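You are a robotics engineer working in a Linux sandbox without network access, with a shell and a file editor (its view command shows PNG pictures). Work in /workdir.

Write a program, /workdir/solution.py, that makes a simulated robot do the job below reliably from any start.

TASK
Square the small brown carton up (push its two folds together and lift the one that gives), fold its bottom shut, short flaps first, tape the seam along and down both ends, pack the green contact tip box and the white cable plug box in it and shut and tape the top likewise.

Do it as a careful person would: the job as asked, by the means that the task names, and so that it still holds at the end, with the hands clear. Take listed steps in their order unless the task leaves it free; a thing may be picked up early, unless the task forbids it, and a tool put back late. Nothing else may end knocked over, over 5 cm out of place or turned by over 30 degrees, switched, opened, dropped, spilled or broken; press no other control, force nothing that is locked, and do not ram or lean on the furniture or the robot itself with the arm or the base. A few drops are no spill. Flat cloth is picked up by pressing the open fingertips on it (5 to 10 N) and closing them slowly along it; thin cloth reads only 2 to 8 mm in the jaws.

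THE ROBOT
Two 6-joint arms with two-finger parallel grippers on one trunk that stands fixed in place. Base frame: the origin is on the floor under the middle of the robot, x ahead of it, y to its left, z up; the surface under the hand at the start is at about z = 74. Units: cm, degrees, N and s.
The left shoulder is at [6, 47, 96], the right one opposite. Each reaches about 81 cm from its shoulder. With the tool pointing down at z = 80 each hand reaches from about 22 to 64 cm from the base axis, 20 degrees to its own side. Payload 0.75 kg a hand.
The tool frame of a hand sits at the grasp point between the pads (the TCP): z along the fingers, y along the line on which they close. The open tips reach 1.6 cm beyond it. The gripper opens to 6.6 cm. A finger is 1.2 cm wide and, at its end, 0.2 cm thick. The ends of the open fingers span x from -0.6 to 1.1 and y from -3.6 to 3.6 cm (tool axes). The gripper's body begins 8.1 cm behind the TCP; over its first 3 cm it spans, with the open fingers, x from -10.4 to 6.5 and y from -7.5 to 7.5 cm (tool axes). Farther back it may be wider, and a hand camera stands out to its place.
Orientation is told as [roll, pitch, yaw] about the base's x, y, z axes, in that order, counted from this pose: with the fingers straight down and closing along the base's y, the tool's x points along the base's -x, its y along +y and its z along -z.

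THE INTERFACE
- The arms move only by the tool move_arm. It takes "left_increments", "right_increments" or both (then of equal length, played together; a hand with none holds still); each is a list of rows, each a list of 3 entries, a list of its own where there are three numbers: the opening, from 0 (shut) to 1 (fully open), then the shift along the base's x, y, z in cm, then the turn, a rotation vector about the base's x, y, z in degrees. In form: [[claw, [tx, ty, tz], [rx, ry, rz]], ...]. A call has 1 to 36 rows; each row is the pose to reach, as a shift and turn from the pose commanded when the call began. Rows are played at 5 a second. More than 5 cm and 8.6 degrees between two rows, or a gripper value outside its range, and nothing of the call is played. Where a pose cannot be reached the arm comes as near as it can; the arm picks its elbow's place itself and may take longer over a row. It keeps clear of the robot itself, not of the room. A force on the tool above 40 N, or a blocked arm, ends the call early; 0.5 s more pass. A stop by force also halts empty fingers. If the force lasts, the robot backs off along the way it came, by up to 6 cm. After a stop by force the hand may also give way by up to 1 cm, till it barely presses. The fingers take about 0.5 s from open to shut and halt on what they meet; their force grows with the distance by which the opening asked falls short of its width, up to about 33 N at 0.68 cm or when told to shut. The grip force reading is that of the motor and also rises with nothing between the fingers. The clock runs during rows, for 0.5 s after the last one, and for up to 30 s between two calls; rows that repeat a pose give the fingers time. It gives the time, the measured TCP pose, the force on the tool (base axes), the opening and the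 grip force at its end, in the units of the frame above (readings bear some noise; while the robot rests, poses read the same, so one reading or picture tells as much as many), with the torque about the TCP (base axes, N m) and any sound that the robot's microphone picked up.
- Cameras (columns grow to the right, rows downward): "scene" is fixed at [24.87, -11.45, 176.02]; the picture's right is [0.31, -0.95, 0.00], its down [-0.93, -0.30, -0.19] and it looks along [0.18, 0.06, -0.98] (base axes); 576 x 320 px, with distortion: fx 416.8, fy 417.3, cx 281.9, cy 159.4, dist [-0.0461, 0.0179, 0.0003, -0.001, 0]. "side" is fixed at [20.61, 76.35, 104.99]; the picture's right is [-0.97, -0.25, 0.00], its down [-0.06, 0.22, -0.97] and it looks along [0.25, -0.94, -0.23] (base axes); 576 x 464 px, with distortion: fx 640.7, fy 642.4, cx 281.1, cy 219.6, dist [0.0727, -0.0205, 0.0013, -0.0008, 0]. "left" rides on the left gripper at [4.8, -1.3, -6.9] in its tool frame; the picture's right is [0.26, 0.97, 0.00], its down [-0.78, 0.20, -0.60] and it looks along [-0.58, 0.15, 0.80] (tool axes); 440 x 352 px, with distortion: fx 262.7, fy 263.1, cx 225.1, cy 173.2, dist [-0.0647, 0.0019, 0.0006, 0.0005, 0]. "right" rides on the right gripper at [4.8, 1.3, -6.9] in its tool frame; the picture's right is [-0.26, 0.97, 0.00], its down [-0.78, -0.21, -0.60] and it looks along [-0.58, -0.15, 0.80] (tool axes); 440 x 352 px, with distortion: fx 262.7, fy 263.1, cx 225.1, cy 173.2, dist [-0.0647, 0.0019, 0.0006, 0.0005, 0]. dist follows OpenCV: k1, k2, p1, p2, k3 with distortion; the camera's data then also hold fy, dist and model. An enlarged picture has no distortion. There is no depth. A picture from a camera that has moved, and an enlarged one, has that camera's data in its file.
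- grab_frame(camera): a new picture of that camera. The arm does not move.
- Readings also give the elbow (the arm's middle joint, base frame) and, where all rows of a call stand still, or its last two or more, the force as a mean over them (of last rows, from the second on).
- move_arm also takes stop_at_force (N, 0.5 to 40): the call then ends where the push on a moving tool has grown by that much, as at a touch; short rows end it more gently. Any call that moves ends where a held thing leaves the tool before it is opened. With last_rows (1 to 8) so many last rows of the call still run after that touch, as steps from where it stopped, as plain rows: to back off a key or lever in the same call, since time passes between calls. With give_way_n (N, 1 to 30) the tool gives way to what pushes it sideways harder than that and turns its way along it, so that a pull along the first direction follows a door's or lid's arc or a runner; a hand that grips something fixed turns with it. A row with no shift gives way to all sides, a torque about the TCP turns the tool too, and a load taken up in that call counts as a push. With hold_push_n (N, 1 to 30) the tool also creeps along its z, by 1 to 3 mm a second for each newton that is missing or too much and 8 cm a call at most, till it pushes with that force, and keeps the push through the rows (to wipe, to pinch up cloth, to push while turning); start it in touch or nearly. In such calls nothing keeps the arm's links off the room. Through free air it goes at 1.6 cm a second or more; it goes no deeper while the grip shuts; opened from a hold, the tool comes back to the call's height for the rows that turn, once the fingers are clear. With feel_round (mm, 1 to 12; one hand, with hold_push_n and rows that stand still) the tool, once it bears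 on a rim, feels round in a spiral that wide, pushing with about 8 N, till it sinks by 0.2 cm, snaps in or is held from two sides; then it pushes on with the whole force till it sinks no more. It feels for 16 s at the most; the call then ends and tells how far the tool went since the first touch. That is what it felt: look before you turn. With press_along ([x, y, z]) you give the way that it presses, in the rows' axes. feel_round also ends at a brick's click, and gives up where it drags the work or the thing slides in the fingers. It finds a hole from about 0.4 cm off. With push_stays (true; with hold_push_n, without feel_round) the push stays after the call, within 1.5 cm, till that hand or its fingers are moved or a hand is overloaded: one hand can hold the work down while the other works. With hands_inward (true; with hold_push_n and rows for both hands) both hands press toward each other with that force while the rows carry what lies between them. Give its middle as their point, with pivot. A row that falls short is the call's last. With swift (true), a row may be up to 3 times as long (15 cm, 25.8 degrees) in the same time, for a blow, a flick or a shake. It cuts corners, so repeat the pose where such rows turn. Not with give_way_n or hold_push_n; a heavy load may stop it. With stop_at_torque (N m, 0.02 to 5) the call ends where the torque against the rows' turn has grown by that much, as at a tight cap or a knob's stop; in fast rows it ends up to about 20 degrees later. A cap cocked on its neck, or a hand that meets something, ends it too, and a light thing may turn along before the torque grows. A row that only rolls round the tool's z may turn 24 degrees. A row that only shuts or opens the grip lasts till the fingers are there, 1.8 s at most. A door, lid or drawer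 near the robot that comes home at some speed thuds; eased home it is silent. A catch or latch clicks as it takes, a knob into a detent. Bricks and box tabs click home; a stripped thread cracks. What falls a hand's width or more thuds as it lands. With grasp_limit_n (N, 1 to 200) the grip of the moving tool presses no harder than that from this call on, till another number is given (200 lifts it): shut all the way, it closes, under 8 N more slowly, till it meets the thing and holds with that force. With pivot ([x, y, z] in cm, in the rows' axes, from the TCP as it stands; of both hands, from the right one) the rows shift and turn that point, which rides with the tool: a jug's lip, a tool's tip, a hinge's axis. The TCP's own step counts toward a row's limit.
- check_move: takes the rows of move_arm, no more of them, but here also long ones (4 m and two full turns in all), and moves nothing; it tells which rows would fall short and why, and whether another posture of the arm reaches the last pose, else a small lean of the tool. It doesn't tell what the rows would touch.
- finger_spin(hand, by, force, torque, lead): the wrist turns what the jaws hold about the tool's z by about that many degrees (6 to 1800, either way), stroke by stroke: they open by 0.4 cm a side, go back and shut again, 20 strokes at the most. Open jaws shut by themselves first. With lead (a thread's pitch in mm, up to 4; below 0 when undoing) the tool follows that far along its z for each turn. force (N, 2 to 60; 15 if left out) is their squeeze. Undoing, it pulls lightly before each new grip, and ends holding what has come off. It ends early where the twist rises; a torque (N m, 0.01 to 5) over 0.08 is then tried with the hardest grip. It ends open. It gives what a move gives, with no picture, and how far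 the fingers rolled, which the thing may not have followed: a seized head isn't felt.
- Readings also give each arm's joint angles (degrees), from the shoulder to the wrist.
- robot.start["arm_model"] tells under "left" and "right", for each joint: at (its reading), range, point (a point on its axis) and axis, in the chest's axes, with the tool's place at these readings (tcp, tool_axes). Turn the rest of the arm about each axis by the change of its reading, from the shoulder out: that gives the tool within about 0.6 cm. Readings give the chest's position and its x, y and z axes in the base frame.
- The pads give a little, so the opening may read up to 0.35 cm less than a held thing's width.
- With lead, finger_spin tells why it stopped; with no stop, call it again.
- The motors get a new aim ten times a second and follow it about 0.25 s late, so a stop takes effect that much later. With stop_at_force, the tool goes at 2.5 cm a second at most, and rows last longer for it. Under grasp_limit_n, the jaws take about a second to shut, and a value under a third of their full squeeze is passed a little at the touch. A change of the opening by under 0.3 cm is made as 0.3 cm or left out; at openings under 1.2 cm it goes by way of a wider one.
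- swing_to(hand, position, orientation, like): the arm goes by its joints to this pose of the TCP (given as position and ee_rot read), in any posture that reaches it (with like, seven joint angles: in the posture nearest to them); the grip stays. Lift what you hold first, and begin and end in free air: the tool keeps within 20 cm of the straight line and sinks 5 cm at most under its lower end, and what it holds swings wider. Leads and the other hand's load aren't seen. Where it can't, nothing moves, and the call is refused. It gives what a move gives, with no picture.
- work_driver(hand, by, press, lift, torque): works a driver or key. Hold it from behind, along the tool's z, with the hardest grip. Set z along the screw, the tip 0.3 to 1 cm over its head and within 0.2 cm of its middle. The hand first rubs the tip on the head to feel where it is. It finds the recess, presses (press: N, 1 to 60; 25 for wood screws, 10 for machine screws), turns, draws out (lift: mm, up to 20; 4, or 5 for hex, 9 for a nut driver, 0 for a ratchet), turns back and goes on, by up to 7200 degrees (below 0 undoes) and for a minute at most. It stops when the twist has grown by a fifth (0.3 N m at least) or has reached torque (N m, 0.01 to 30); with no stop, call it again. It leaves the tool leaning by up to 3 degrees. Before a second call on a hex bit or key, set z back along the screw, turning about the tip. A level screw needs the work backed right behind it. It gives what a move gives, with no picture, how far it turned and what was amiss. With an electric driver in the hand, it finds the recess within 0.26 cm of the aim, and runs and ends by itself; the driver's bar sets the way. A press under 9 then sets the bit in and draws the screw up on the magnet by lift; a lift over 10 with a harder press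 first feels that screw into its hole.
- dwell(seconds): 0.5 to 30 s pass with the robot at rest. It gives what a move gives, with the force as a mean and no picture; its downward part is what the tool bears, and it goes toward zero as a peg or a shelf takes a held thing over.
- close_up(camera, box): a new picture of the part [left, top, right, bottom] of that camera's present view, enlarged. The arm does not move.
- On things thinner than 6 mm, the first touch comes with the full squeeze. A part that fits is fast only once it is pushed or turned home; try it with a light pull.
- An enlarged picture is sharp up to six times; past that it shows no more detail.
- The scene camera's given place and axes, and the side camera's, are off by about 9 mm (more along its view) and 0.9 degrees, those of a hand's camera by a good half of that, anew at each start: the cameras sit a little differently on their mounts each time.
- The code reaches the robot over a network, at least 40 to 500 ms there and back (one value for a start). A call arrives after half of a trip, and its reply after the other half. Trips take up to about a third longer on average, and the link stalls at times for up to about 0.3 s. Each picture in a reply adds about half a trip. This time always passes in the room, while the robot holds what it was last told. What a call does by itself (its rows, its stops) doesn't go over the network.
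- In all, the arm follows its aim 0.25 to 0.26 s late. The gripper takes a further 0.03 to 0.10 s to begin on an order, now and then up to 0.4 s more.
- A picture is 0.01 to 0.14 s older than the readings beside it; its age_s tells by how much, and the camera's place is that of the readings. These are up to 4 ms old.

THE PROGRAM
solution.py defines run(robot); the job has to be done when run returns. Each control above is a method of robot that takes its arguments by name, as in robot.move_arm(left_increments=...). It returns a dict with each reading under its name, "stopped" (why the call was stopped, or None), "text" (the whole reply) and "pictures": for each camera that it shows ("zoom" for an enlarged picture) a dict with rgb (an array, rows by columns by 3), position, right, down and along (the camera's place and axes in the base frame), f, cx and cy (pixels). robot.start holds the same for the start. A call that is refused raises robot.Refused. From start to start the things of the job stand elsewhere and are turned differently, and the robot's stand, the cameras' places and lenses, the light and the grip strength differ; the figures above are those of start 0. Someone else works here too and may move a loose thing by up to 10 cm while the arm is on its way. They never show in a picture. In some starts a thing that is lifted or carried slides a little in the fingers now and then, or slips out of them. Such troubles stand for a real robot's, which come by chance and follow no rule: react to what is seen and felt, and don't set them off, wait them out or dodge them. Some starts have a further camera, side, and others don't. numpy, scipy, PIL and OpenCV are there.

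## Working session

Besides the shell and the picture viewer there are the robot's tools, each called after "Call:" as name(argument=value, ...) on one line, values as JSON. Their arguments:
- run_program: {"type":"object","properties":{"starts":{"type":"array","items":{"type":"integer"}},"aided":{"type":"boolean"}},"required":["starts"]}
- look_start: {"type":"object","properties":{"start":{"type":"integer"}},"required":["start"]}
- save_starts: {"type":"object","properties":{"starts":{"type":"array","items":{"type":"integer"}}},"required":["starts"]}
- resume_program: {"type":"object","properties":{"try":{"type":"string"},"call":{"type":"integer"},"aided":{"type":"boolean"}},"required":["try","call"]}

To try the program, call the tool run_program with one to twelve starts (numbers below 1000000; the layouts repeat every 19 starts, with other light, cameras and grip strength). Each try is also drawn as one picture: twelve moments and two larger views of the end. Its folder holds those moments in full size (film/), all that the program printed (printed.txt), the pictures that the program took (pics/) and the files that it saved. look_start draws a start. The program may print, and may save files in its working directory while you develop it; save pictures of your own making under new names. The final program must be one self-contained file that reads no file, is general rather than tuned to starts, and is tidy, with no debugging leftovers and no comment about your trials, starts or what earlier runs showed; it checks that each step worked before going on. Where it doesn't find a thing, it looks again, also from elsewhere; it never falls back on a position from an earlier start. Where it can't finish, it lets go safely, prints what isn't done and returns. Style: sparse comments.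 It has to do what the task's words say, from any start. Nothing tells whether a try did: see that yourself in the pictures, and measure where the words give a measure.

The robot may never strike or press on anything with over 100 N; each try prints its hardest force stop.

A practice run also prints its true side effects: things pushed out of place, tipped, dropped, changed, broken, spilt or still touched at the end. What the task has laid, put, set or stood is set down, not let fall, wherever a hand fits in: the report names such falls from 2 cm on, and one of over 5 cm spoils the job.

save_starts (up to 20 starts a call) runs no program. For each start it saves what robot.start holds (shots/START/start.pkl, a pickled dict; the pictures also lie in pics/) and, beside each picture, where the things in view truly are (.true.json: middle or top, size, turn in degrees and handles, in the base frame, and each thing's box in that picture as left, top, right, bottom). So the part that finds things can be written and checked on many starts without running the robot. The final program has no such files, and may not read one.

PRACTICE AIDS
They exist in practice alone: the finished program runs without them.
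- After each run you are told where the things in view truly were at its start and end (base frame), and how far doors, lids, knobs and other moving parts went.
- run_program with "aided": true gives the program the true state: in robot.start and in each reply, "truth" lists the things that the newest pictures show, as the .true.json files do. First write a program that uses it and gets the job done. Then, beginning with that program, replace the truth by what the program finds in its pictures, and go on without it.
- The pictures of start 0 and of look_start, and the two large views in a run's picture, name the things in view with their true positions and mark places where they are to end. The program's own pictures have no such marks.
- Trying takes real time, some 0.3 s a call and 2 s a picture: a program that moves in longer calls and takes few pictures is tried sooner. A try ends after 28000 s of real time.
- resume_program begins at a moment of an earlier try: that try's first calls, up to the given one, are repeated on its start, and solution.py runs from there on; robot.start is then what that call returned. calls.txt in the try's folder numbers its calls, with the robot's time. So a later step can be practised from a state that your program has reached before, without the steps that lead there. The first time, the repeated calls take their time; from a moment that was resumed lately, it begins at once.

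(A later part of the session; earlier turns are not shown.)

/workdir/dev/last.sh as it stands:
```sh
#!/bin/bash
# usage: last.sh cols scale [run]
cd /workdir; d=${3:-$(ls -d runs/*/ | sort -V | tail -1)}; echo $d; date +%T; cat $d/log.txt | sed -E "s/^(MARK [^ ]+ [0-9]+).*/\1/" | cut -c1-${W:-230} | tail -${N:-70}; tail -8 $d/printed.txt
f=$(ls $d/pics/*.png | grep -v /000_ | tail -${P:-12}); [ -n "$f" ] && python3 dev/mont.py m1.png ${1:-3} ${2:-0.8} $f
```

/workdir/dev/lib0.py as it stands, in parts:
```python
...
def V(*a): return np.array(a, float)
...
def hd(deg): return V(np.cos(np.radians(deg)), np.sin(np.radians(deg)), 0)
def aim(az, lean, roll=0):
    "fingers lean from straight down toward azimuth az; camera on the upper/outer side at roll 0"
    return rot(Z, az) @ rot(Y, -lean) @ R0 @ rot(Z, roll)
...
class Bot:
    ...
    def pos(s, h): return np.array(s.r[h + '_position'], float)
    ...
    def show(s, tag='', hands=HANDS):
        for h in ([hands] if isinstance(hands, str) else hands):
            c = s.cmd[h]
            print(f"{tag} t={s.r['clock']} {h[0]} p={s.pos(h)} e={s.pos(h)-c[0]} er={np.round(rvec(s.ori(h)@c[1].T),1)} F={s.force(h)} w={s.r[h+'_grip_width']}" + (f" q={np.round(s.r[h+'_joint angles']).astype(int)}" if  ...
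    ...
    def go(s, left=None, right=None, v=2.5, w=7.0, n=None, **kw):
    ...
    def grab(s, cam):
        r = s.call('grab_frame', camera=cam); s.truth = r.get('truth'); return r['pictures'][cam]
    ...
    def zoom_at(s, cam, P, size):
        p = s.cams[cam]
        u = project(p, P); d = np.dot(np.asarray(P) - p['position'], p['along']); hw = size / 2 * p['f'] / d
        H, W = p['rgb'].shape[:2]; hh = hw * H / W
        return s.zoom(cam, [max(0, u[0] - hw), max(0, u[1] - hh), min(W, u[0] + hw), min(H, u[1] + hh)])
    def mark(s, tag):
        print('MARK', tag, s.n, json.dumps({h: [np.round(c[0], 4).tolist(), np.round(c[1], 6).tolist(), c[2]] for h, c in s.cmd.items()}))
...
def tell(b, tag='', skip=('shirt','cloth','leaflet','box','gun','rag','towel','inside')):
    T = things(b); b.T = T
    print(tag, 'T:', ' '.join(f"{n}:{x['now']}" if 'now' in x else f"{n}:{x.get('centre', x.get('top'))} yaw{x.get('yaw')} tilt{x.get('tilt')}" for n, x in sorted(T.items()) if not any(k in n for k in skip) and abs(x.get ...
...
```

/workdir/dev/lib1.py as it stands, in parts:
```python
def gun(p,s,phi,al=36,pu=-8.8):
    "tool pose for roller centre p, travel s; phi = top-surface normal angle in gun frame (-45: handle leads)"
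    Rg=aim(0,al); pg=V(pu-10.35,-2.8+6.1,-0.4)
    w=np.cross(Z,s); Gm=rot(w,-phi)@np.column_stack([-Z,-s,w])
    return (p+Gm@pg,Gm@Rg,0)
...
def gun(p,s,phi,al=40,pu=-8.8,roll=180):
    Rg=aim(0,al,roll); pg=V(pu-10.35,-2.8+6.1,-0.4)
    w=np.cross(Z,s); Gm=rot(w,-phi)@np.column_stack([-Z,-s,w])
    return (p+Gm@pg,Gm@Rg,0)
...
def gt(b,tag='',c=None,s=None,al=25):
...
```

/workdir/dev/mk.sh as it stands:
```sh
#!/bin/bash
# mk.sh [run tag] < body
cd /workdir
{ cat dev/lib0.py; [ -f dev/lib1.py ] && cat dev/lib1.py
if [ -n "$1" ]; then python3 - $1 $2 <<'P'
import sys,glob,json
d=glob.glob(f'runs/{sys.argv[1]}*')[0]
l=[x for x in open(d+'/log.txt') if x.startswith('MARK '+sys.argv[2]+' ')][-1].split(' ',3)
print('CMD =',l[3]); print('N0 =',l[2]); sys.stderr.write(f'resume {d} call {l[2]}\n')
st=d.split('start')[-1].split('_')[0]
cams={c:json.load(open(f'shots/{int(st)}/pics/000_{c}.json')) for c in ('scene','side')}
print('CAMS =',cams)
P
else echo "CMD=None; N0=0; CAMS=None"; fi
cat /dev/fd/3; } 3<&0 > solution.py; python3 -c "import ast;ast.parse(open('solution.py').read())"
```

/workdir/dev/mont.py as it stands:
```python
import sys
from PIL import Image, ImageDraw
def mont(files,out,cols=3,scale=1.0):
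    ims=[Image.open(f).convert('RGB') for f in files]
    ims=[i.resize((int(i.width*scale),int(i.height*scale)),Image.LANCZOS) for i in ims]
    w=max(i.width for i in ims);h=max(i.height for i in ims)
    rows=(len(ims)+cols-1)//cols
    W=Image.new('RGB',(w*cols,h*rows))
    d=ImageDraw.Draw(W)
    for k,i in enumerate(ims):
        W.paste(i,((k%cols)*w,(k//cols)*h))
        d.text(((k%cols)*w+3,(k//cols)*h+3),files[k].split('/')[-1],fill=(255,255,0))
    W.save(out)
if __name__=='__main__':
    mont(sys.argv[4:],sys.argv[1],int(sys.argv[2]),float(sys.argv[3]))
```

```bash
cd /workdir; W=300 P=12 dev/last.sh 4 0.8
```

```text
runs/029_start0/
23:42:28
 gun [ 46.1 -54.4  76.9] [ 37.1 -57.5  76.9] yaw 8.0 tilt 0 [74.0, 79.8] dev [-0.1  0.7  0.7] roller [ 60.48 -57.14  76.66]
[((26, 16, 0), array([ 15.,  12.,  83.,  50.,  33., -54.])), ((-84, 16, 1), array([  15.,   12.,   83., -130.,  -33.,  126.]))]
over t=228.2 r p=[ 61.12 -25.26 111.3 ] e=[ 0.02 -0.13 -1.75] er=[-0.9  2.  -0.4] F=[-8.6 -0.9 -5. ] w=2.17 q=[ 13  14   0  82  50  35 -54]
pre t=229.6 r p=[ 58.74 -22.28 104.56] e=[ 0.26 -0.17 -1.99] er=[-0.9  2.2  0.1] F=[ 3.7  1.4 -2.5] w=2.17 q=[ 18  15   0  94  66  25 -72]
 gun [ 59.2 -23.7 100.3] [ 58.7 -23.5 109.7] yaw 118.0 tilt 92 [84.2, 116.3] dev [-0.7  4.3 -3.3] roller [-17.32  -0.92  -5.75]
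MARK pre 170
(-13.5, -4.5) t=232.3 r p=[ 56.4  -19.22 103.07] e=[ 0.87 -0.51 -3.48] er=[-2.7  2.3 -0.1] F=[10.5  0.1 -5.8] w=2.17 q=[ 23  14   0  98  65  18 -70]
 gun [ 56.9 -20.8  98.8] [ 56.3 -20.3 108.3] yaw 128.0 tilt 90 [82.9, 114.7] dev [-0.8  4.8 -2.9] roller [-14.01  -0.92  -7.33]
 T: backB:90.3 c:[36.7, -11.6, 87.6] yaw-49.0 tilt90 frontB:87.1 frontT:1.4 leftB:90.0 leftW:88.9 rightB:90.0 rightW:88.9
(-12.5, -4.5) t=233.5 r p=[ 55.94 -18.87 103.26] e=[ 1.07 -0.91 -3.29] er=[-3.6  1.3 -0.1] F=[11.2 -0.7 -4.9] w=2.2 q=[ 24  13   0  99  64  17 -70]
 gun [ 56.5 -20.5  99. ] [ 55.8 -19.8 108.5] yaw 122.0 tilt 91 [83.2, 114.8] dev [-0.7  4.3 -2.9] roller [-13.82  -0.74  -7.25]
 T: backB:90.3 c:[36.7, -11.6, 87.6] yaw-49.0 tilt90 frontB:87.1 frontT:1.4 leftB:90.0 leftW:88.9 rightB:90.0 rightW:88.9
(-12.5, -2) t=235.2 r p=[ 55.78 -18.81 104.82] e=[ 0.91 -0.85 -4.23] er=[-4.3  2.1 -0.1] F=[ 4.  -2.2 -8.4] w=2.2 q=[ 24  12   0  97  52  19 -58]
 gun [ 56.3 -20.6 100.5] [ 55.6 -19.7 109.9] yaw 132.0 tilt 90 [84.7, 116.2] dev [-0.8  4.5 -2. ] roller [-14.    -0.34  -5.94]
 T: backB:90.3 c:[36.7, -11.6, 87.6] yaw-49.0 tilt90 frontB:87.1 frontT:1.4 leftB:90.0 leftW:88.9 rightB:90.0 rightW:88.9
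  >> ['heard: rip']
(-12.5, 0.5) t=236.9 r p=[ 55.88 -18.68 107.25] e=[ 1.01 -0.72 -4.3 ] er=[-4.3  2.1  0.1] F=[ 3.8 -2.4 -8.9] w=2.2 q=[ 24  11   0  93  43  22 -48]
 gun [ 56.4 -20.5 102.8] [ 55.7 -19.6 112.3] yaw 136.0 tilt 90 [87.1, 118.6] dev [-0.8  4.5 -2. ] roller [-13.96  -0.46  -3.53]
 T: backB:90.3 c:[36.7, -11.6, 87.6] yaw-49.0 tilt90 frontB:87.1 frontT:1.4 leftB:90.0 leftW:88.9 rightB:90.0 rightW:88.9
(-11.5, 1.2) t=238.2 r p=[ 55.36 -18.18 107.78] e=[ 1.14 -0.98 -4.47] er=[-5.   1.8  0.2] F=[ 4.4 -4.  -8.1] w=2.23 q=[ 26  10   0  93  39  22 -44]
 gun [ 56.  -20.2 103.4] [ 55.  -19.  112.8] yaw 140.0 tilt 90 [87.9, 118.9] dev [-0.9  4.9 -0.1] roller [-14.09  -0.35  -3.22]
 T: backB:90.3 c:[36.7, -11.6, 87.6] yaw-49.0 tilt90 frontB:87.1 frontT:1.3 leftB:90.0 leftW:88.9 rightB:90.0 rightW:88.9
(-8, 0.8) t=240.4 r p=[ 53.52 -15.65 108.6 ] e=[ 1.6  -1.09 -3.25] er=[-5.8 -0.4  0.4] F=[12.6 -1.5 -2.8] w=2.44 q=[ 30   8   0  94  30  18 -35]
 gun [ 54.6 -18.2 104.3] [ 52.7 -15.9 113.3] yaw -54.0 tilt 89 [88.2, 120.4] dev [-0.7  3.4  6.7] roller [-13.86  -0.51  -2.98]
 T: backB:90.3 c:[36.7, -11.6, 87.6] yaw-49.0 tilt90 frontB:87.1 frontT:1.2 leftB:90.0 leftW:88.9 rightB:90.0 rightW:88.9
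(-4, 0.8) t=242.8 r p=[ 50.81 -12.34 108.44] e=[ 1.51 -0.8  -3.41] er=[-5.6  0.2  0.4] F=[12.   0.2 -3.5] w=2.52 q=[ 36   8   0  95  14  16 -16]
 gun [ 52.  -15.2 104.2] [ 50.  -12.5 113.1] yaw -64.0 tilt 86 [87.8, 120.5] dev [-0.5  2.5  9.5] roller [-10.44  -0.22  -3.16]
 T: backB:90.3 c:[34.5, -8.9, 87.6] yaw-50.0 tilt90 frontB:87.0 frontT:1.2 leftB:90.0 leftW:88.9 rightB:90.0 rightW:88.9
MARK mid 186
```

View /workdir/m1.png

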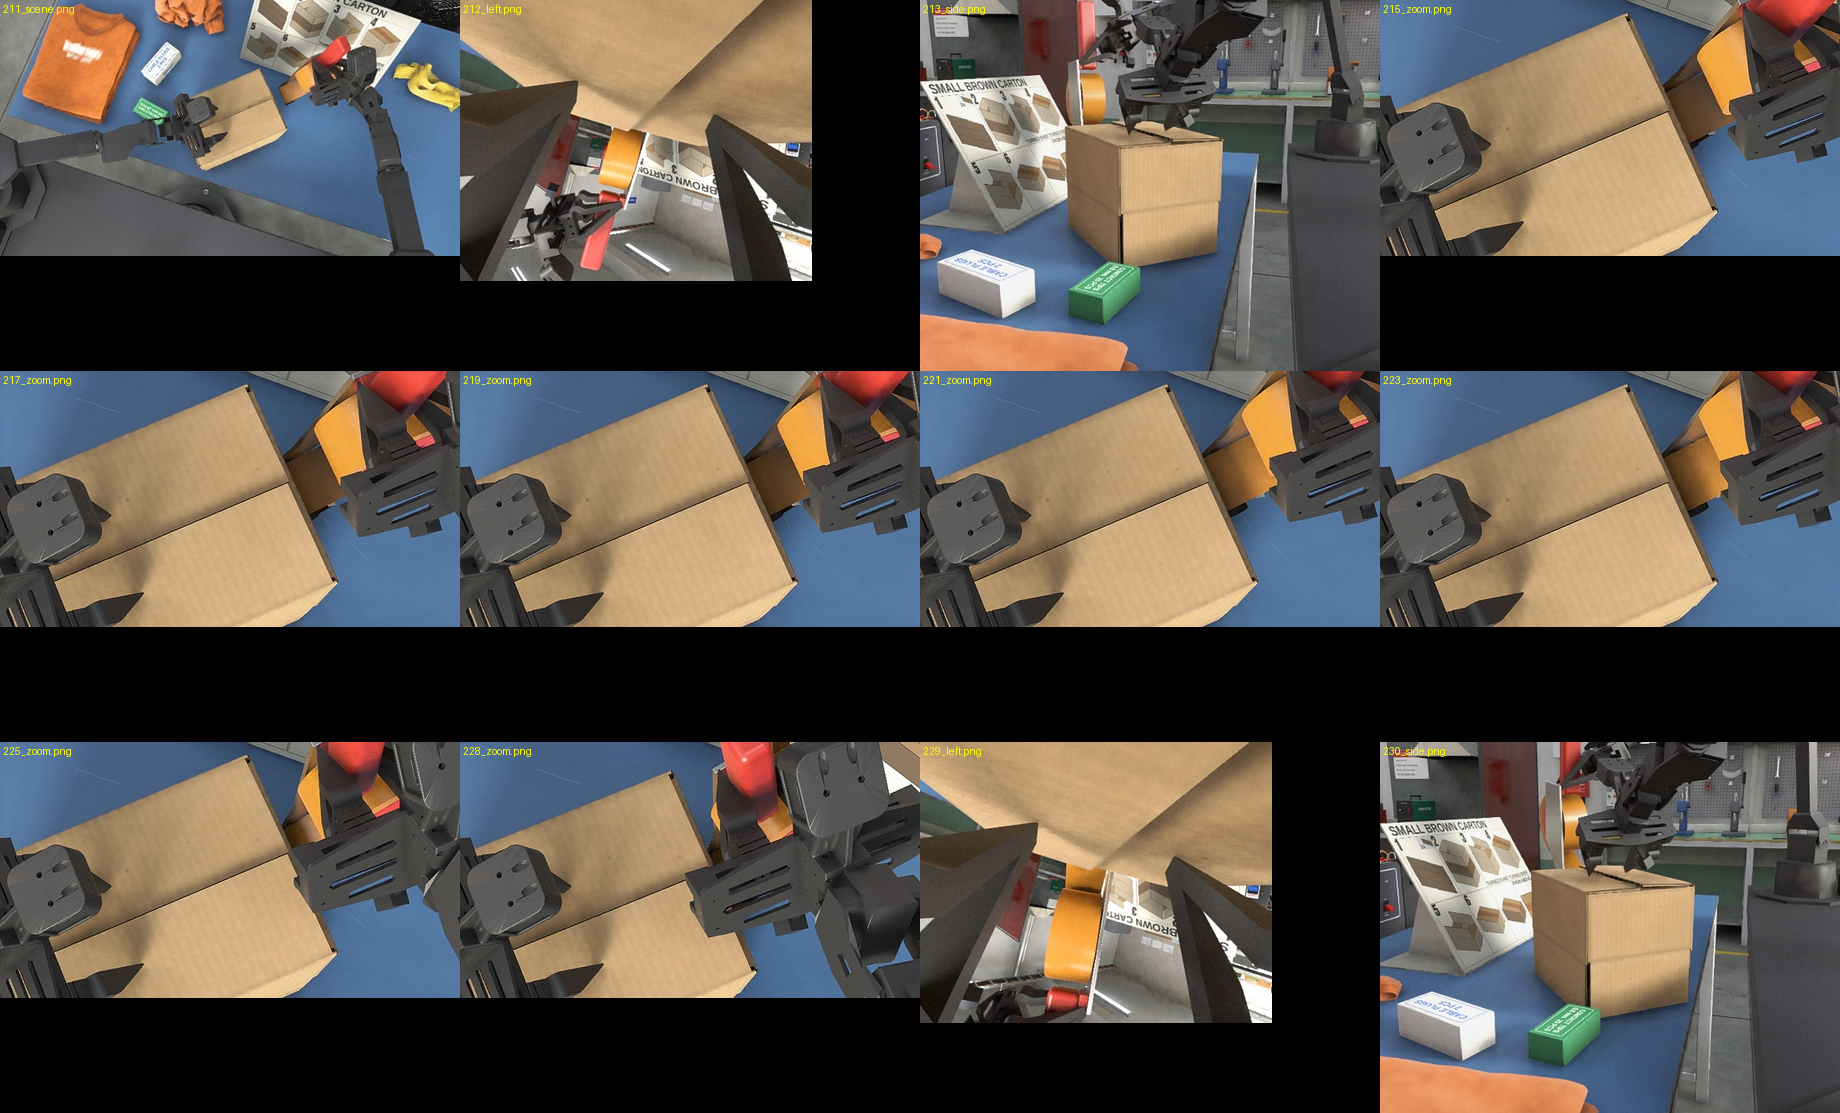

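```bash
cd /workdir
dev/mk.sh 029 pre <<'E'
def run(robot):
    b=Bot(robot)
    c=V(43.2,-5.9,92.9); s=hd(131); w=np.cross(Z,s); y=-49; l=-w; F=np.column_stack([s,w,Z])
    d=V(0,0.5,2.0)
    def G(a,z,ph=3): return gun(c+F@(V(a,0,z)+d),s,ph)
    def look(tag,pic=True):
        b.show(tag,'right'); b.zoom_at('scene',c,50); P=gt(b,'',c,s); tell(b); return P
    b.go(right=G(-13.5,-4.5),v=0.5); b.go(right=G(-12,-4.5),v=0.5); look('wall')
    d[2]=4
    b.go(right=G(-12,-1),v=0.5); look('up')
    b.go(right=G(-12,1.5),v=0.5); look('up2')
    b.go(right=G(-10,1.5),v=0.5); look('edge')
    d[2]=1.5
    b.go(right=G(-6,1.2,-5),v=0.5); look('top'); b.grab('left')
    b.mark('top')
    def L2(up,g=0): 
        R=aim(y-35,35); return (c+l*6.5+Z*up-1.6*R[:,2],R,g)
    b.go(left=(b.pos('left')+V(0,0,4),),v=1); b.grab('side'); tell(b,'free')
    b.go(left=[L2(4),L2(-2.5)],v=1); b.show('anchor','left'); b.grab('side'); tell(b)
    b.mark('anchor')
    for a,ph in ((-2,-25),(4,-45),(10,-50)):
        b.go(right=G(a,1.2,ph),v=0.7,w=3); look(a)
    b.grab('side')
    b.mark('end')
E
```

```text
resume runs/029_start0 call 170
```

Call:
resume_program(try="029_start0", call=170, aided=true)

```text
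start 0: the program ran to its end; ended at 261 s after 23 calls; force stops 0; side effects: sp carton back bottom is still touched; sp gun is still touched; picture: runs/030_start0/film.png
truly, at the start (base frame, cm): small brown carton middle [46.1, -7.1, 74.2], turned -90.0 degrees; green contact tip box middle [40.8, 17.8, 75.7], turned 77.0 degrees; small brown carton inside top [41.7, -7.1, 82.8], turned -90.0 degrees; white cable plug box middle [56.5, 21.0, 76.2], turned -20.0 degrees; small brown carton left bottom flap middle [37.1, -3.7, 74.9], turned to 0.0 degrees (shut 90.0, open 0.0); small brown carton left wall middle [46.1, -3.6, 74.9], turned to 2.0 degrees (shut 90.0, open 0.0); small brown carton front bottom flap middle [36.8, -7.2, 74.2], turned to 0.0 degrees (shut 90.0, open 0.0); small brown carton back bottom flap middle [36.9, -24.2, 75.2], turned to 0.0 degrees (shut 90.0, open 0.0); small brown carton left top flap middle [55.1, -3.5, 74.9], turned to 0.0 degrees (shut 90.0, open 0.0); folded orange t-shirt middle [51.0, 46.6, 76.9], turned -89.0 degrees; folded orange t-shirt middle [51.6, 45.8, 74.9], turned -91.0 degrees; small brown carton back wall middle [46.3, -24.1, 75.2], turned to 178.0 degrees (shut 90.0, open 0.0); small brown carton front top flap middle [55.5, -7.1, 74.2], turned to 0.0 degrees (shut 90.0, open 0.0)
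truly, at the end (base frame, cm): small brown carton middle [37.1, -11.8, 87.6], turned -50.0 degrees; green contact tip box middle [40.7, 18.8, 75.7], turned 79.0 degrees; small brown carton inside top [43.7, -6.2, 92.1], turned -50.0 degrees; white cable plug box middle [56.5, 21.0, 76.2], turned -20.0 degrees; small brown carton back bottom flap middle [47.3, -3.6, 92.7], turned to 90.3 degrees (shut 90.0, open 0.0); red tape gun middle [32.5, 6.1, 107.1], turned -48.0 degrees; small brown carton back wall middle [50.5, -0.8, 87.6], turned to 91.2 degrees (shut 90.0, open 0.0); small brown carton left bottom flap middle [38.7, -0.3, 92.3], turned to 90.0 degrees (shut 90.0, open 0.0); small brown carton right bottom flap middle [49.0, -12.3, 92.3], turned to 90.0 degrees (shut 90.0, open 0.0); small brown carton front bottom flap middle [40.4, -9.0, 92.7], turned to 90.3 degrees (shut 90.0, open 0.0); small brown carton left wall middle [35.9, 3.0, 87.6], turned to 88.8 degrees (shut 90.0, open 0.0); small brown carton back top flap middle [50.5, -0.9, 78.3], turned to 1.1 degrees (shut 90.0, open 0.0); small brown carton right wall middle [51.7, -15.6, 87.6], turned to 88.8 degrees (shut 90.0, open 0.0); small brown carton left top flap middle [35.9, 3.0, 78.6], turned to -0.0 degrees (shut 90.0, open 0.0); small brown carton front top flap middle [37.1, -11.8, 78.3], turned to -0.1 degrees (shut 90.0, open 0.0); carton leaflet middle [75.2, -23.2, 87.3], turned -93.0 degrees
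truly, parts that move: small brown carton left bottom flap turns from 90 (shut) to 0 (open) degrees: 0 at the start, 0 to 90 on the way, 90 at the end; small brown carton left wall turns from 90 (shut) to 0 (open) degrees: 2 at the start, 2 to 88.9 on the way, 88.8 at the end; small brown carton front bottom flap turns from 90 (shut) to 0 (open) degrees: 0 at the start, 0 to 90.3 on the way, 90.3 at the end; small brown carton back bottom flap turns from 90 (shut) to 0 (open) degrees: 0 at the start, 0 to 90.3 on the way, 90.3 at the end; small brown carton left top flap turns from 90 (shut) to 0 (open) degrees: 0 at the start, 0 to 0 on the way, -0 at the end; small brown carton back wall turns from 90 (shut) to 0 (open) degrees: 178 at the start, 91.1 to 178 on the way, 91.2 at the end; small brown carton front top flap turns from 90 (shut) to 0 (open) degrees: 0 at the start, -0.1 to 1.4 on the way, -0.1 at the end; small brown carton right bottom flap turns from 90 (shut) to 0 (open) degrees: 90 at the start, 90 to 90 on the way, 90 at the end
```

```bash
cd /workdir; W=300 P=12 dev/last.sh 4 0.8
```

```text
runs/030_start0/
23:45:24
wall t=233.8 r p=[ 55.33 -18.77 105.34] e=[ 1.16 -0.86 -3.21] er=[-4.1  0.9  0.3] F=[11.3 -1.  -3.7] w=2.2
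 gun [ 55.9 -20.6 101. ] [ 55.1 -19.7 110.4] yaw 122.0 tilt 90 [85.4, 116.7] dev [-0.7  4.  -2.2] roller [-13.83  -0.1   -5.47]
 T: backB:90.3 c:[36.7, -11.6, 87.6] yaw-49.0 tilt90 frontB:87.1 frontT:1.1 leftB:90.0 leftW:88.9 rightB:90.0 rightW:88.9
  >> ['heard: rip, rip']
up t=236.7 r p=[ 55.37 -18.58 109.8 ] e=[ 1.2  -0.67 -4.25] er=[-4.6  2.   0. ] F=[ 3.8 -3.2 -8.2] w=2.2
 gun [ 55.9 -20.5 105.4] [ 55.1 -19.5 114.8] yaw 136.0 tilt 90 [89.7, 121.0] dev [-0.8  4.7 -1.4] roller [-13.86  -0.09  -1.1 ]
 T: backB:90.3 c:[36.7, -11.6, 87.6] yaw-49.0 tilt90 frontB:87.1 frontT:1.1 leftB:90.0 leftW:88.9 rightB:90.0 rightW:88.9
up2 t=238.4 r p=[ 54.91 -17.79 112.63] e=[ 0.74  0.12 -3.92] er=[-2.   3.9 -0.3] F=[ 0.5  0.  -8.5] w=2.2
 gun [ 55.2 -19.5 108.1] [ 54.8 -19.  117.5] yaw 128.0 tilt 90 [92.1, 124.0] dev [-0.8  4.6 -2.1] roller [-11.75  -0.32   1.93]
 T: backB:90.3 c:[36.7, -11.6, 87.6] yaw-49.0 tilt90 frontB:87.1 frontT:1.1 leftB:90.0 leftW:88.9 rightB:90.0 rightW:88.9
edge t=239.9 r p=[ 53.71 -16.05 112.93] e=[ 0.86  0.35 -3.62] er=[-2.1  3.7  0. ] F=[ 6.8  4.3 -2.8] w=2.17
 gun [ 54.1 -17.8 108.3] [ 53.6 -17.3 117.8] yaw 128.0 tilt 90 [92.3, 124.3] dev [-0.9  5.  -1.9] roller [-9.82 -0.66  2.2 ]
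 T: backB:90.3 c:[36.7, -11.6, 87.6] yaw-49.0 tilt90 frontB:87.1 frontT:1.1 leftB:90.0 leftW:88.9 rightB:90.0 rightW:88.9
  >> ['heard: rip, rip']
top t=243.5 r p=[ 49.15 -11.3  112.95] e=[ 0.6   0.14 -1.22] er=[-0.4  1.5 -0.5] F=[5.  3.7 5.9] w=2.2
 gun [ 50.2 -13.7 108.3] [ 48.7 -12.4 117.6] yaw 4.0 tilt 92 [92.7, 124.0] dev [-0.6  3.7 -2.4] roller [-5.99 -0.79  1.47]
 T: backB:90.3 c:[36.7, -11.6, 87.6] yaw-49.0 tilt90 frontB:90.3 frontT:1.1 leftB:90.0 leftW:88.9 rightB:90.0 rightW:88.9
MARK top 182
free T: backB:90.3 c:[36.7, -11.6, 87.6] yaw-49.0 tilt90 frontB:90.3 frontT:1.1 leftB:90.0 leftW:88.9 rightB:90.0 rightW:88.9
anchor t=249.6 l p=[48.14 -1.08 94.01] e=[ 0.13 -0.36  2.3 ] er=[-1.8 -1.   0.2] F=[ 1.1  2.6 21. ] w=0.0
 T: backB:90.2 c:[36.9, -11.9, 87.6] yaw-50.0 tilt90 frontB:90.3 frontT:1.1 leftB:90.0 leftW:88.9 rightB:90.0 rightW:88.9
MARK anchor 186
  >> ['heard: rip']
-2 t=253.3 r p=[ 41.72  -3.69 112.58] e=[ 0.03 -0.14 -1.05] er=[-0.5  0.9 -0.2] F=[-2.1 -5.7 -2.6] w=2.17
 gun [ 44.1  -7.5 109.1] [ 40.4  -3.8 117.1] yaw -43.0 tilt 93 [92.4, 125.8] dev [-0.6  3.7 -1.7] roller [-2.62 -0.3   1.63]
 T: backB:90.3 c:[36.9, -11.9, 87.6] yaw-50.0 tilt90 frontB:90.3 frontT:1.2 leftB:90.0 leftW:88.8 rightB:90.0 rightW:88.8
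  >> ['heard: rip, rip, rip']
4 t=257.6 r p=[ 35.12   4.54 109.98] e=[ 1.22 -0.87 -0.93] er=[-1.9  0.2 -1.5] F=[  1.3 -13.1  -1.3] w=2.17
 gun [ 38.1  -0.2 108. ] [ 32.9   5.6 113.5] yaw -48.0 tilt 92 [92.6, 123.5] dev [-0.6  3.3 -1.5] roller [ 1.48 -0.25  1.84]
 T: backB:90.3 backT:0.9 c:[37.1, -11.8, 87.6] yaw-50.0 tilt90 frontB:90.3 leftB:90.0 leftW:88.8 rightB:90.0 rightW:88.8
10 t=260.5 r p=[ 29.24  10.88 108.74] e=[ 0.13 -0.04 -1.18] er=[-1.6  0.4  0.2] F=[  0.1 -10.2  -2.7] w=2.17
 gun [ 32.5   6.1 107.1] [ 27.   12.3 111.9] yaw -48.0 tilt 91 [92.3, 121.9] dev [-0.3  1.6 -1. ] roller [8.78 0.02 1.57]
 T: backB:90.3 backT:1.1 c:[37.1, -11.8, 87.6] yaw-50.0 tilt90 frontB:90.3 leftB:90.0 leftW:88.8 rightB:90.0 rightW:88.8
MARK end 193
```

View /workdir/m1.png

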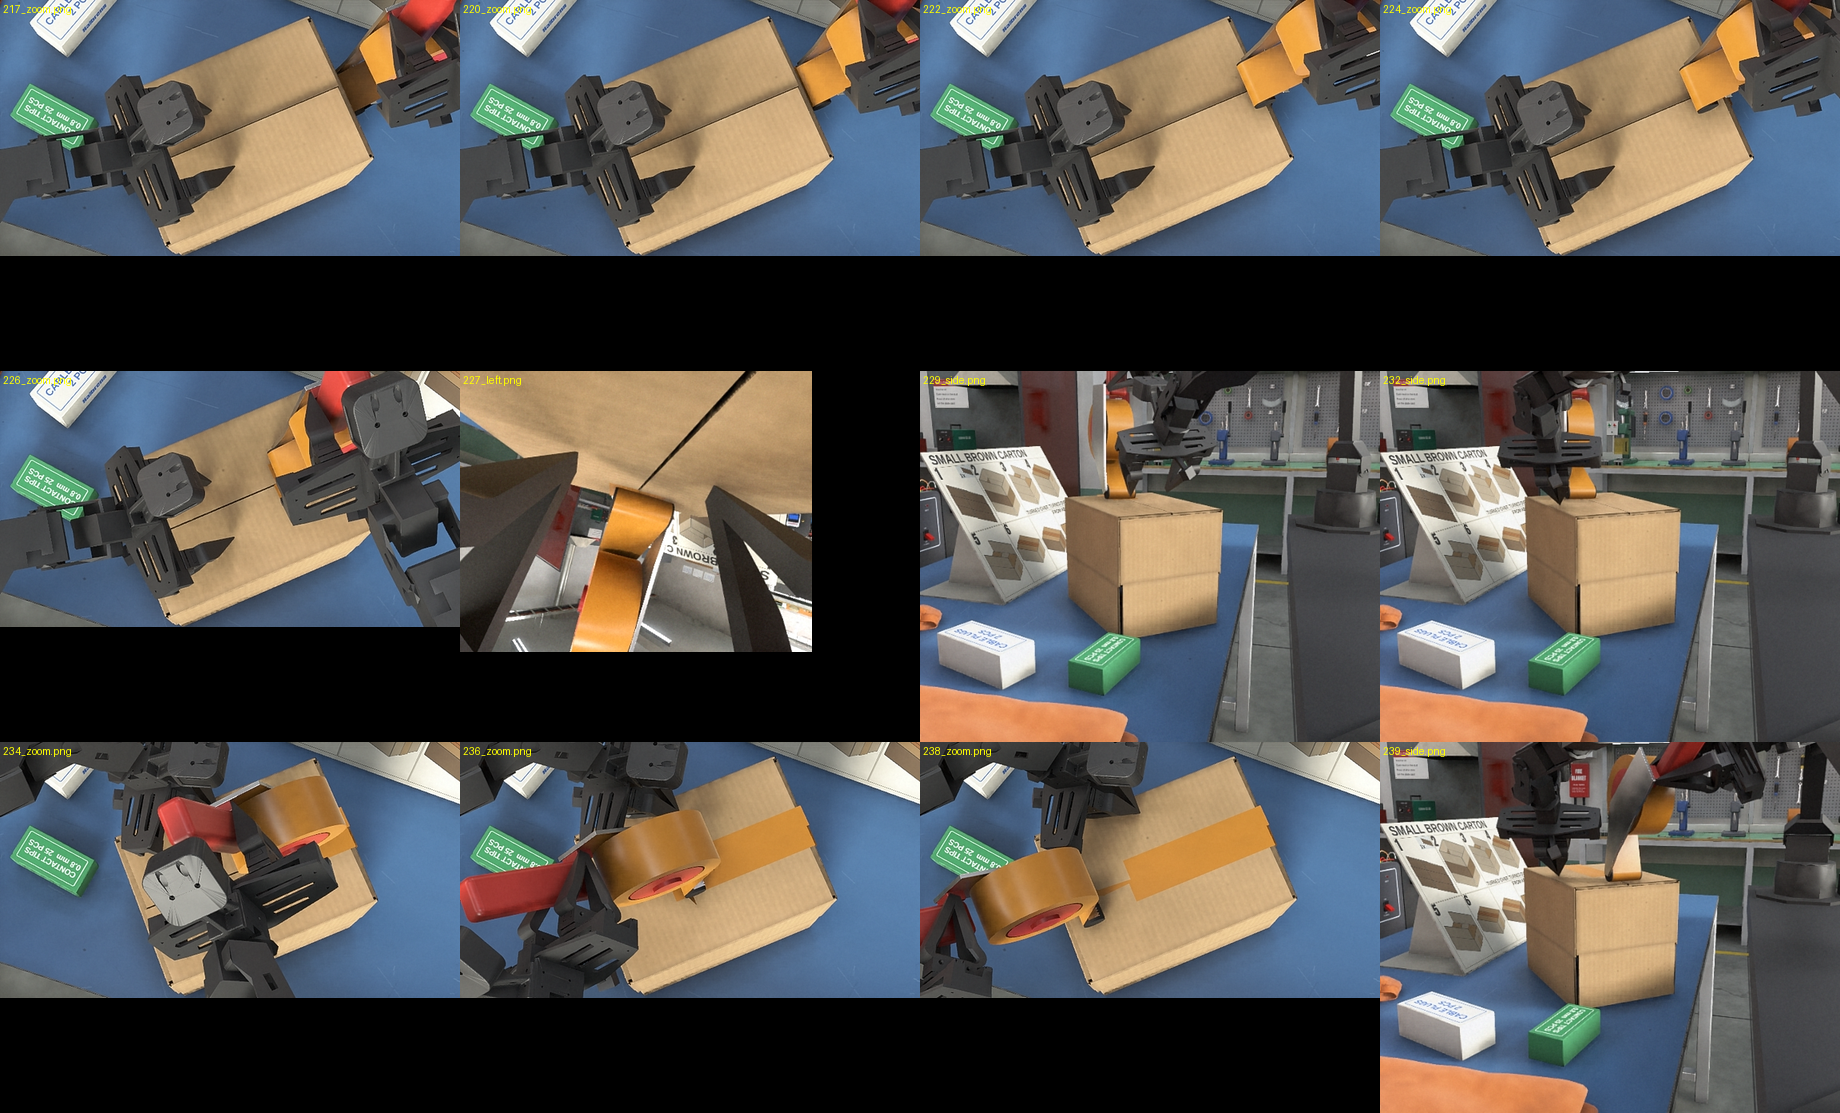

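```bash
cd /workdir
dev/mk.sh 030 end <<'E'
def run(robot):
    b=Bot(robot)
    c=V(43.6,-6.1,92.9); s=hd(130); w=np.cross(Z,s); y=-49; l=-w; F=np.column_stack([s,w,Z])
    d=V(0,0.3,0)
    def G(a,z,ph=-50): return gun(c+F@(V(a,0,z)+d),s,ph)
    def look(tag,pic=True):
        b.show(tag,'right'); b.zoom_at('side',c+s*10,30); P=gt(b,'',c,s); tell(b); return P
    b.go(right=G(10.5,1.0),v=0.5); look('press')
    b.go(right=G(13,1.0),v=0.5); look('13')
    b.go(right=G(14.5,0.5),v=0.5); look('14.5')
    b.go(right=G(13.5,-2),v=0.5); look('over')
    b.go(right=G(12.5,-5),v=0.5); look('down')
    b.mark('down')
    for ph in (-42,-34,-26):
        b.go(right=G(12.5,-5,ph),v=0.5,w=2); look(ph)
    b.mark('tilt')
    b.go(right=G(18,-5,-26),v=0.5); look('away')
    b.go(right=G(22,5,-26),v=0.5); look('away2'); b.zoom_at('scene',c,50)
E
```

```text
resume runs/030_start0 call 193
```

Call:
resume_program(try="030_start0", call=193, aided=true)

```text
start 0: the program ran to its end; ended at 284 s after 21 calls; force stops 0; side effects: sp carton back bottom is still touched; sp gun is still touched; picture: runs/031_start0/film.png
truly, at the start (base frame, cm): small brown carton middle [46.1, -7.1, 74.2], turned -90.0 degrees; green contact tip box middle [40.8, 17.8, 75.7], turned 77.0 degrees; small brown carton inside top [41.7, -7.1, 82.8], turned -90.0 degrees; white cable plug box middle [56.5, 21.0, 76.2], turned -20.0 degrees; small brown carton left bottom flap middle [37.1, -3.7, 74.9], turned to 0.0 degrees (shut 90.0, open 0.0); small brown carton left wall middle [46.1, -3.6, 74.9], turned to 2.0 degrees (shut 90.0, open 0.0); small brown carton front bottom flap middle [36.8, -7.2, 74.2], turned to 0.0 degrees (shut 90.0, open 0.0); small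 brown carton back bottom flap middle [36.9, -24.2, 75.2], turned to 0.0 degrees (shut 90.0, open 0.0); small brown carton left top flap middle [55.1, -3.5, 74.9], turned to 0.0 degrees (shut 90.0, open 0.0); folded orange t-shirt middle [51.0, 46.6, 76.9], turned -89.0 degrees; folded orange t-shirt middle [51.6, 45.8, 74.9], turned -91.0 degrees; small brown carton back wall middle [46.3, -24.1, 75.2], turned to 178.0 degrees (shut 90.0, open 0.0); small brown carton front top flap middle [55.5, -7.1, 74.2], turned to 0.0 degrees (shut 90.0, open 0.0)
truly, at the end (base frame, cm): small brown carton middle [37.3, -12.1, 87.6], turned -49.0 degrees; green contact tip box middle [40.7, 18.8, 75.7], turned 79.0 degrees; small brown carton inside top [43.8, -6.4, 92.1], turned -49.0 degrees; white cable plug box middle [56.5, 21.0, 76.2], turned -20.0 degrees; small brown carton back bottom flap middle [47.3, -3.8, 92.7], turned to 90.3 degrees (shut 90.0, open 0.0); red tape gun middle [28.9, 11.4, 110.4], turned -56.0 degrees; small brown carton back wall middle [50.6, -1.0, 87.6], turned to 91.1 degrees (shut 90.0, open 0.0); small brown carton left bottom flap middle [38.7, -0.6, 92.3], turned to 90.0 degrees (shut 90.0, open 0.0); small brown carton right bottom flap middle [49.1, -12.4, 92.3], turned to 90.0 degrees (shut 90.0, open 0.0); small brown carton front bottom flap middle [40.5, -9.3, 92.7], turned to 90.2 degrees (shut 90.0, open 0.0); small brown carton left wall middle [35.9, 2.7, 87.6], turned to 88.9 degrees (shut 90.0, open 0.0); small brown carton back top flap middle [50.5, -1.0, 78.3], turned to 0.8 degrees (shut 90.0, open 0.0); small brown carton right wall middle [51.9, -15.7, 87.6], turned to 88.9 degrees (shut 90.0, open 0.0); small brown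 carton left top flap middle [35.9, 2.7, 78.6], turned to -0.0 degrees (shut 90.0, open 0.0); small brown carton front top flap middle [37.3, -12.1, 78.3], turned to -0.0 degrees (shut 90.0, open 0.0); carton leaflet middle [75.2, -23.2, 87.3], turned -93.0 degrees
truly, parts that move: small brown carton left bottom flap turns from 90 (shut) to 0 (open) degrees: 0 at the start, 0 to 90 on the way, 90 at the end; small brown carton left wall turns from 90 (shut) to 0 (open) degrees: 2 at the start, 2 to 88.9 on the way, 88.9 at the end; small brown carton front bottom flap turns from 90 (shut) to 0 (open) degrees: 0 at the start, 0 to 90.3 on the way, 90.2 at the end; small brown carton back bottom flap turns from 90 (shut) to 0 (open) degrees: 0 at the start, 0 to 90.3 on the way, 90.3 at the end; small brown carton left top flap turns from 90 (shut) to 0 (open) degrees: 0 at the start, 0 to 0 on the way, -0 at the end; small brown carton back wall turns from 90 (shut) to 0 (open) degrees: 178 at the start, 91.1 to 178 on the way, 91.1 at the end; small brown carton front top flap turns from 90 (shut) to 0 (open) degrees: 0 at the start, -0.1 to 1.4 on the way, -0 at the end; small brown carton right bottom flap turns from 90 (shut) to 0 (open) degrees: 90 at the start, 90 to 90 on the way, 90 at the end
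```

```bash
cd /workdir; W=300 P=11 dev/last.sh 4 0.8
```

```text
runs/031_start0/
23:47:31
  >> ['heard: snap, rip']
press t=262.2 r p=[ 29.41  11.36 108.21] e=[-0.23 -0.11 -0.01] er=[-2.6 -1.4  1.3] F=[-1.5 -6.2  4.6] w=2.2
 gun [ 32.7   6.6 106.8] [ 27.1  12.9 111.2] yaw -49.0 tilt 90 [92.3, 121.2] dev [-0.2  1.2 -0.5] roller [ 8.84 -0.22  1.57]
 T: backB:90.3 backT:1.0 c:[37.1, -11.8, 87.6] yaw-50.0 tilt90 frontB:90.3 leftB:90.0 leftW:88.8 rightB:90.0
  >> ['heard: rip']
13 t=263.9 r p=[ 28.5   13.11 107.99] e=[ 0.47 -0.28 -0.23] er=[-2.7 -1.5  0.6] F=[  0.3 -10.3   2.6] w=2.2
 gun [ 31.7   8.3 106.6] [ 26.2  14.7 110.9] yaw -50.0 tilt 90 [92.4, 120.9] dev [-0.2  0.9 -0. ] roller [10.62 -0.4   1.43]
 T: backB:90.3 backT:1.0 c:[37.1, -11.8, 87.6] yaw-50.0 tilt90 frontB:90.3 leftB:90.0 leftW:88.8 rightB:90.0
14.5 t=265.5 r p=[ 27.14  14.56 107.58] e=[ 0.07  0.02 -0.14] er=[-2.3 -1.3  1. ] F=[-2.  -8.1  2.3] w=2.23
 gun [ 30.1   9.9 105.3] [ 24.8  16.3 110.1] yaw -51.0 tilt 89 [90.6, 120.1] dev [ 0.1 -0.3 -2.7] roller [13.64  0.01 -0.22]
 T: backB:90.3 backT:1.0 c:[37.1, -11.8, 87.6] yaw-50.0 tilt90 frontB:90.3 leftB:90.0 leftW:88.8 rightB:90.0
over t=267.5 r p=[ 27.22  14.11 101.9 ] e=[-0.49  0.34 -3.32] er=[-1.5  1.8 -0.2] F=[-1.3  9.7 -3. ] w=2.17
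 gun [ 30.2   9.3 100.2] [ 25.3  15.7 105.3] yaw -53.0 tilt 88 [85.2, 115.3] dev [ 0.1 -0.2 -2.4] roller [13.6   0.85 -5.63]
 T: backB:90.3 backT:1.0 c:[37.1, -11.8, 87.6] yaw-50.0 tilt90 frontB:90.3 leftB:90.0 leftW:88.8 rightB:90.0
down t=269.7 r p=[26.99 13.72 98.83] e=[-1.36  0.72 -3.39] er=[-1.2  1.7  0.9] F=[-4.3 15.2 -2.6] w=2.17
 gun [30.1  8.9 97.2] [ 25.1  15.2 102.3] yaw -52.0 tilt 89 [82.1, 112.3] dev [ 0.1 -0.4 -2.3] roller [13.35  1.04 -8.64]
 T: backB:90.3 backT:1.0 c:[37.1, -11.9, 87.6] yaw-50.0 tilt90 frontB:90.3 leftB:90.0 leftW:88.8 rightB:90.0
MARK down 203
-42 t=271.6 r p=[ 27.47  12.67 100.41] e=[-2.24  1.28 -3.33] er=[-1.3  1.7  1.8] F=[-4.8 16.6 -2.2] w=2.17
 gun [30.5  8.1 98.2] [ 25.9  13.8 104.3] yaw -51.0 tilt 89 [82.3, 114.1] dev [ 0.1 -0.2 -1.7] roller [14.21  1.21 -8.41]
 T: backB:90.3 backT:0.8 c:[37.2, -12.0, 87.6] yaw-49.0 tilt90 frontB:90.3 leftB:90.0 leftW:88.8 rightB:90.0
-34 t=273.5 r p=[ 28.55  11.29 102.52] e=[-2.64  1.66 -2.44] er=[-0.   1.7  2.2] F=[-6.7 18.   0.9] w=2.2
 gun [31.3  7.1 99.7] [ 27.4  11.9 106.9] yaw -51.0 tilt 90 [83.2, 116.1] dev [ 0.1 -0.4 -2.3] roller [15.24  1.15 -7.6 ]
 T: backB:90.3 backT:0.8 c:[37.3, -12.1, 87.6] yaw-49.0 tilt90 frontB:90.2 leftB:90.0 leftW:88.9 rightB:90.0
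-26 t=275.4 r p=[ 30.07   9.62 104.44] e=[-2.69  1.87 -1.4 ] er=[0.9 1.6 2.3] F=[-7.9 17.1  4.9] w=2.2
 gun [ 32.5   5.8 101. ] [ 29.4   9.5 109.2] yaw -51.0 tilt 90 [84.4, 117.5] dev [ 0.1 -0.1 -3.8] roller [16.07  0.91 -6.54]
 T: backB:90.3 backT:0.8 c:[37.3, -12.1, 87.6] yaw-49.0 tilt90 frontB:90.2 leftB:90.0 leftW:88.9 rightB:90.0
MARK tilt 209
away t=278.3 r p=[ 29.16  11.79 104.02] e=[-0.07 -0.17 -1.82] er=[-1.1  1.3 -0.3] F=[-1.3 -9.4 -5.6] w=2.2
 gun [ 31.4   7.8 100.6] [ 28.5  11.9 108.7] yaw -56.0 tilt 89 [84.0, 117.3] dev [ 0.1 -0.3 -4.3] roller [18.01  0.8  -6.92]
 T: backB:90.3 backT:0.8 c:[37.3, -12.1, 87.6] yaw-49.0 tilt90 frontB:90.2 leftB:90.0 leftW:88.9 rightB:90.0
  >> ['heard: snap']
away2 t=283.4 r p=[ 26.75  15.26 114.  ] e=[ 0.1   0.23 -1.84] er=[-1.3  1.1 -0.3] F=[ -0.4 -12.7  -8. ] w=2.2
 gun [ 28.9  11.4 110.4] [ 25.9  15.5 118.4] yaw -56.0 tilt 88 [93.7, 127.0] dev [ 0.   0.1 -4. ] roller [22.18  0.3   2.84]
 T: backB:90.3 backT:0.8 c:[37.3, -12.1, 87.6] yaw-49.0 tilt90 frontB:90.2 leftB:90.0 leftW:88.9 rightB:90.0
```

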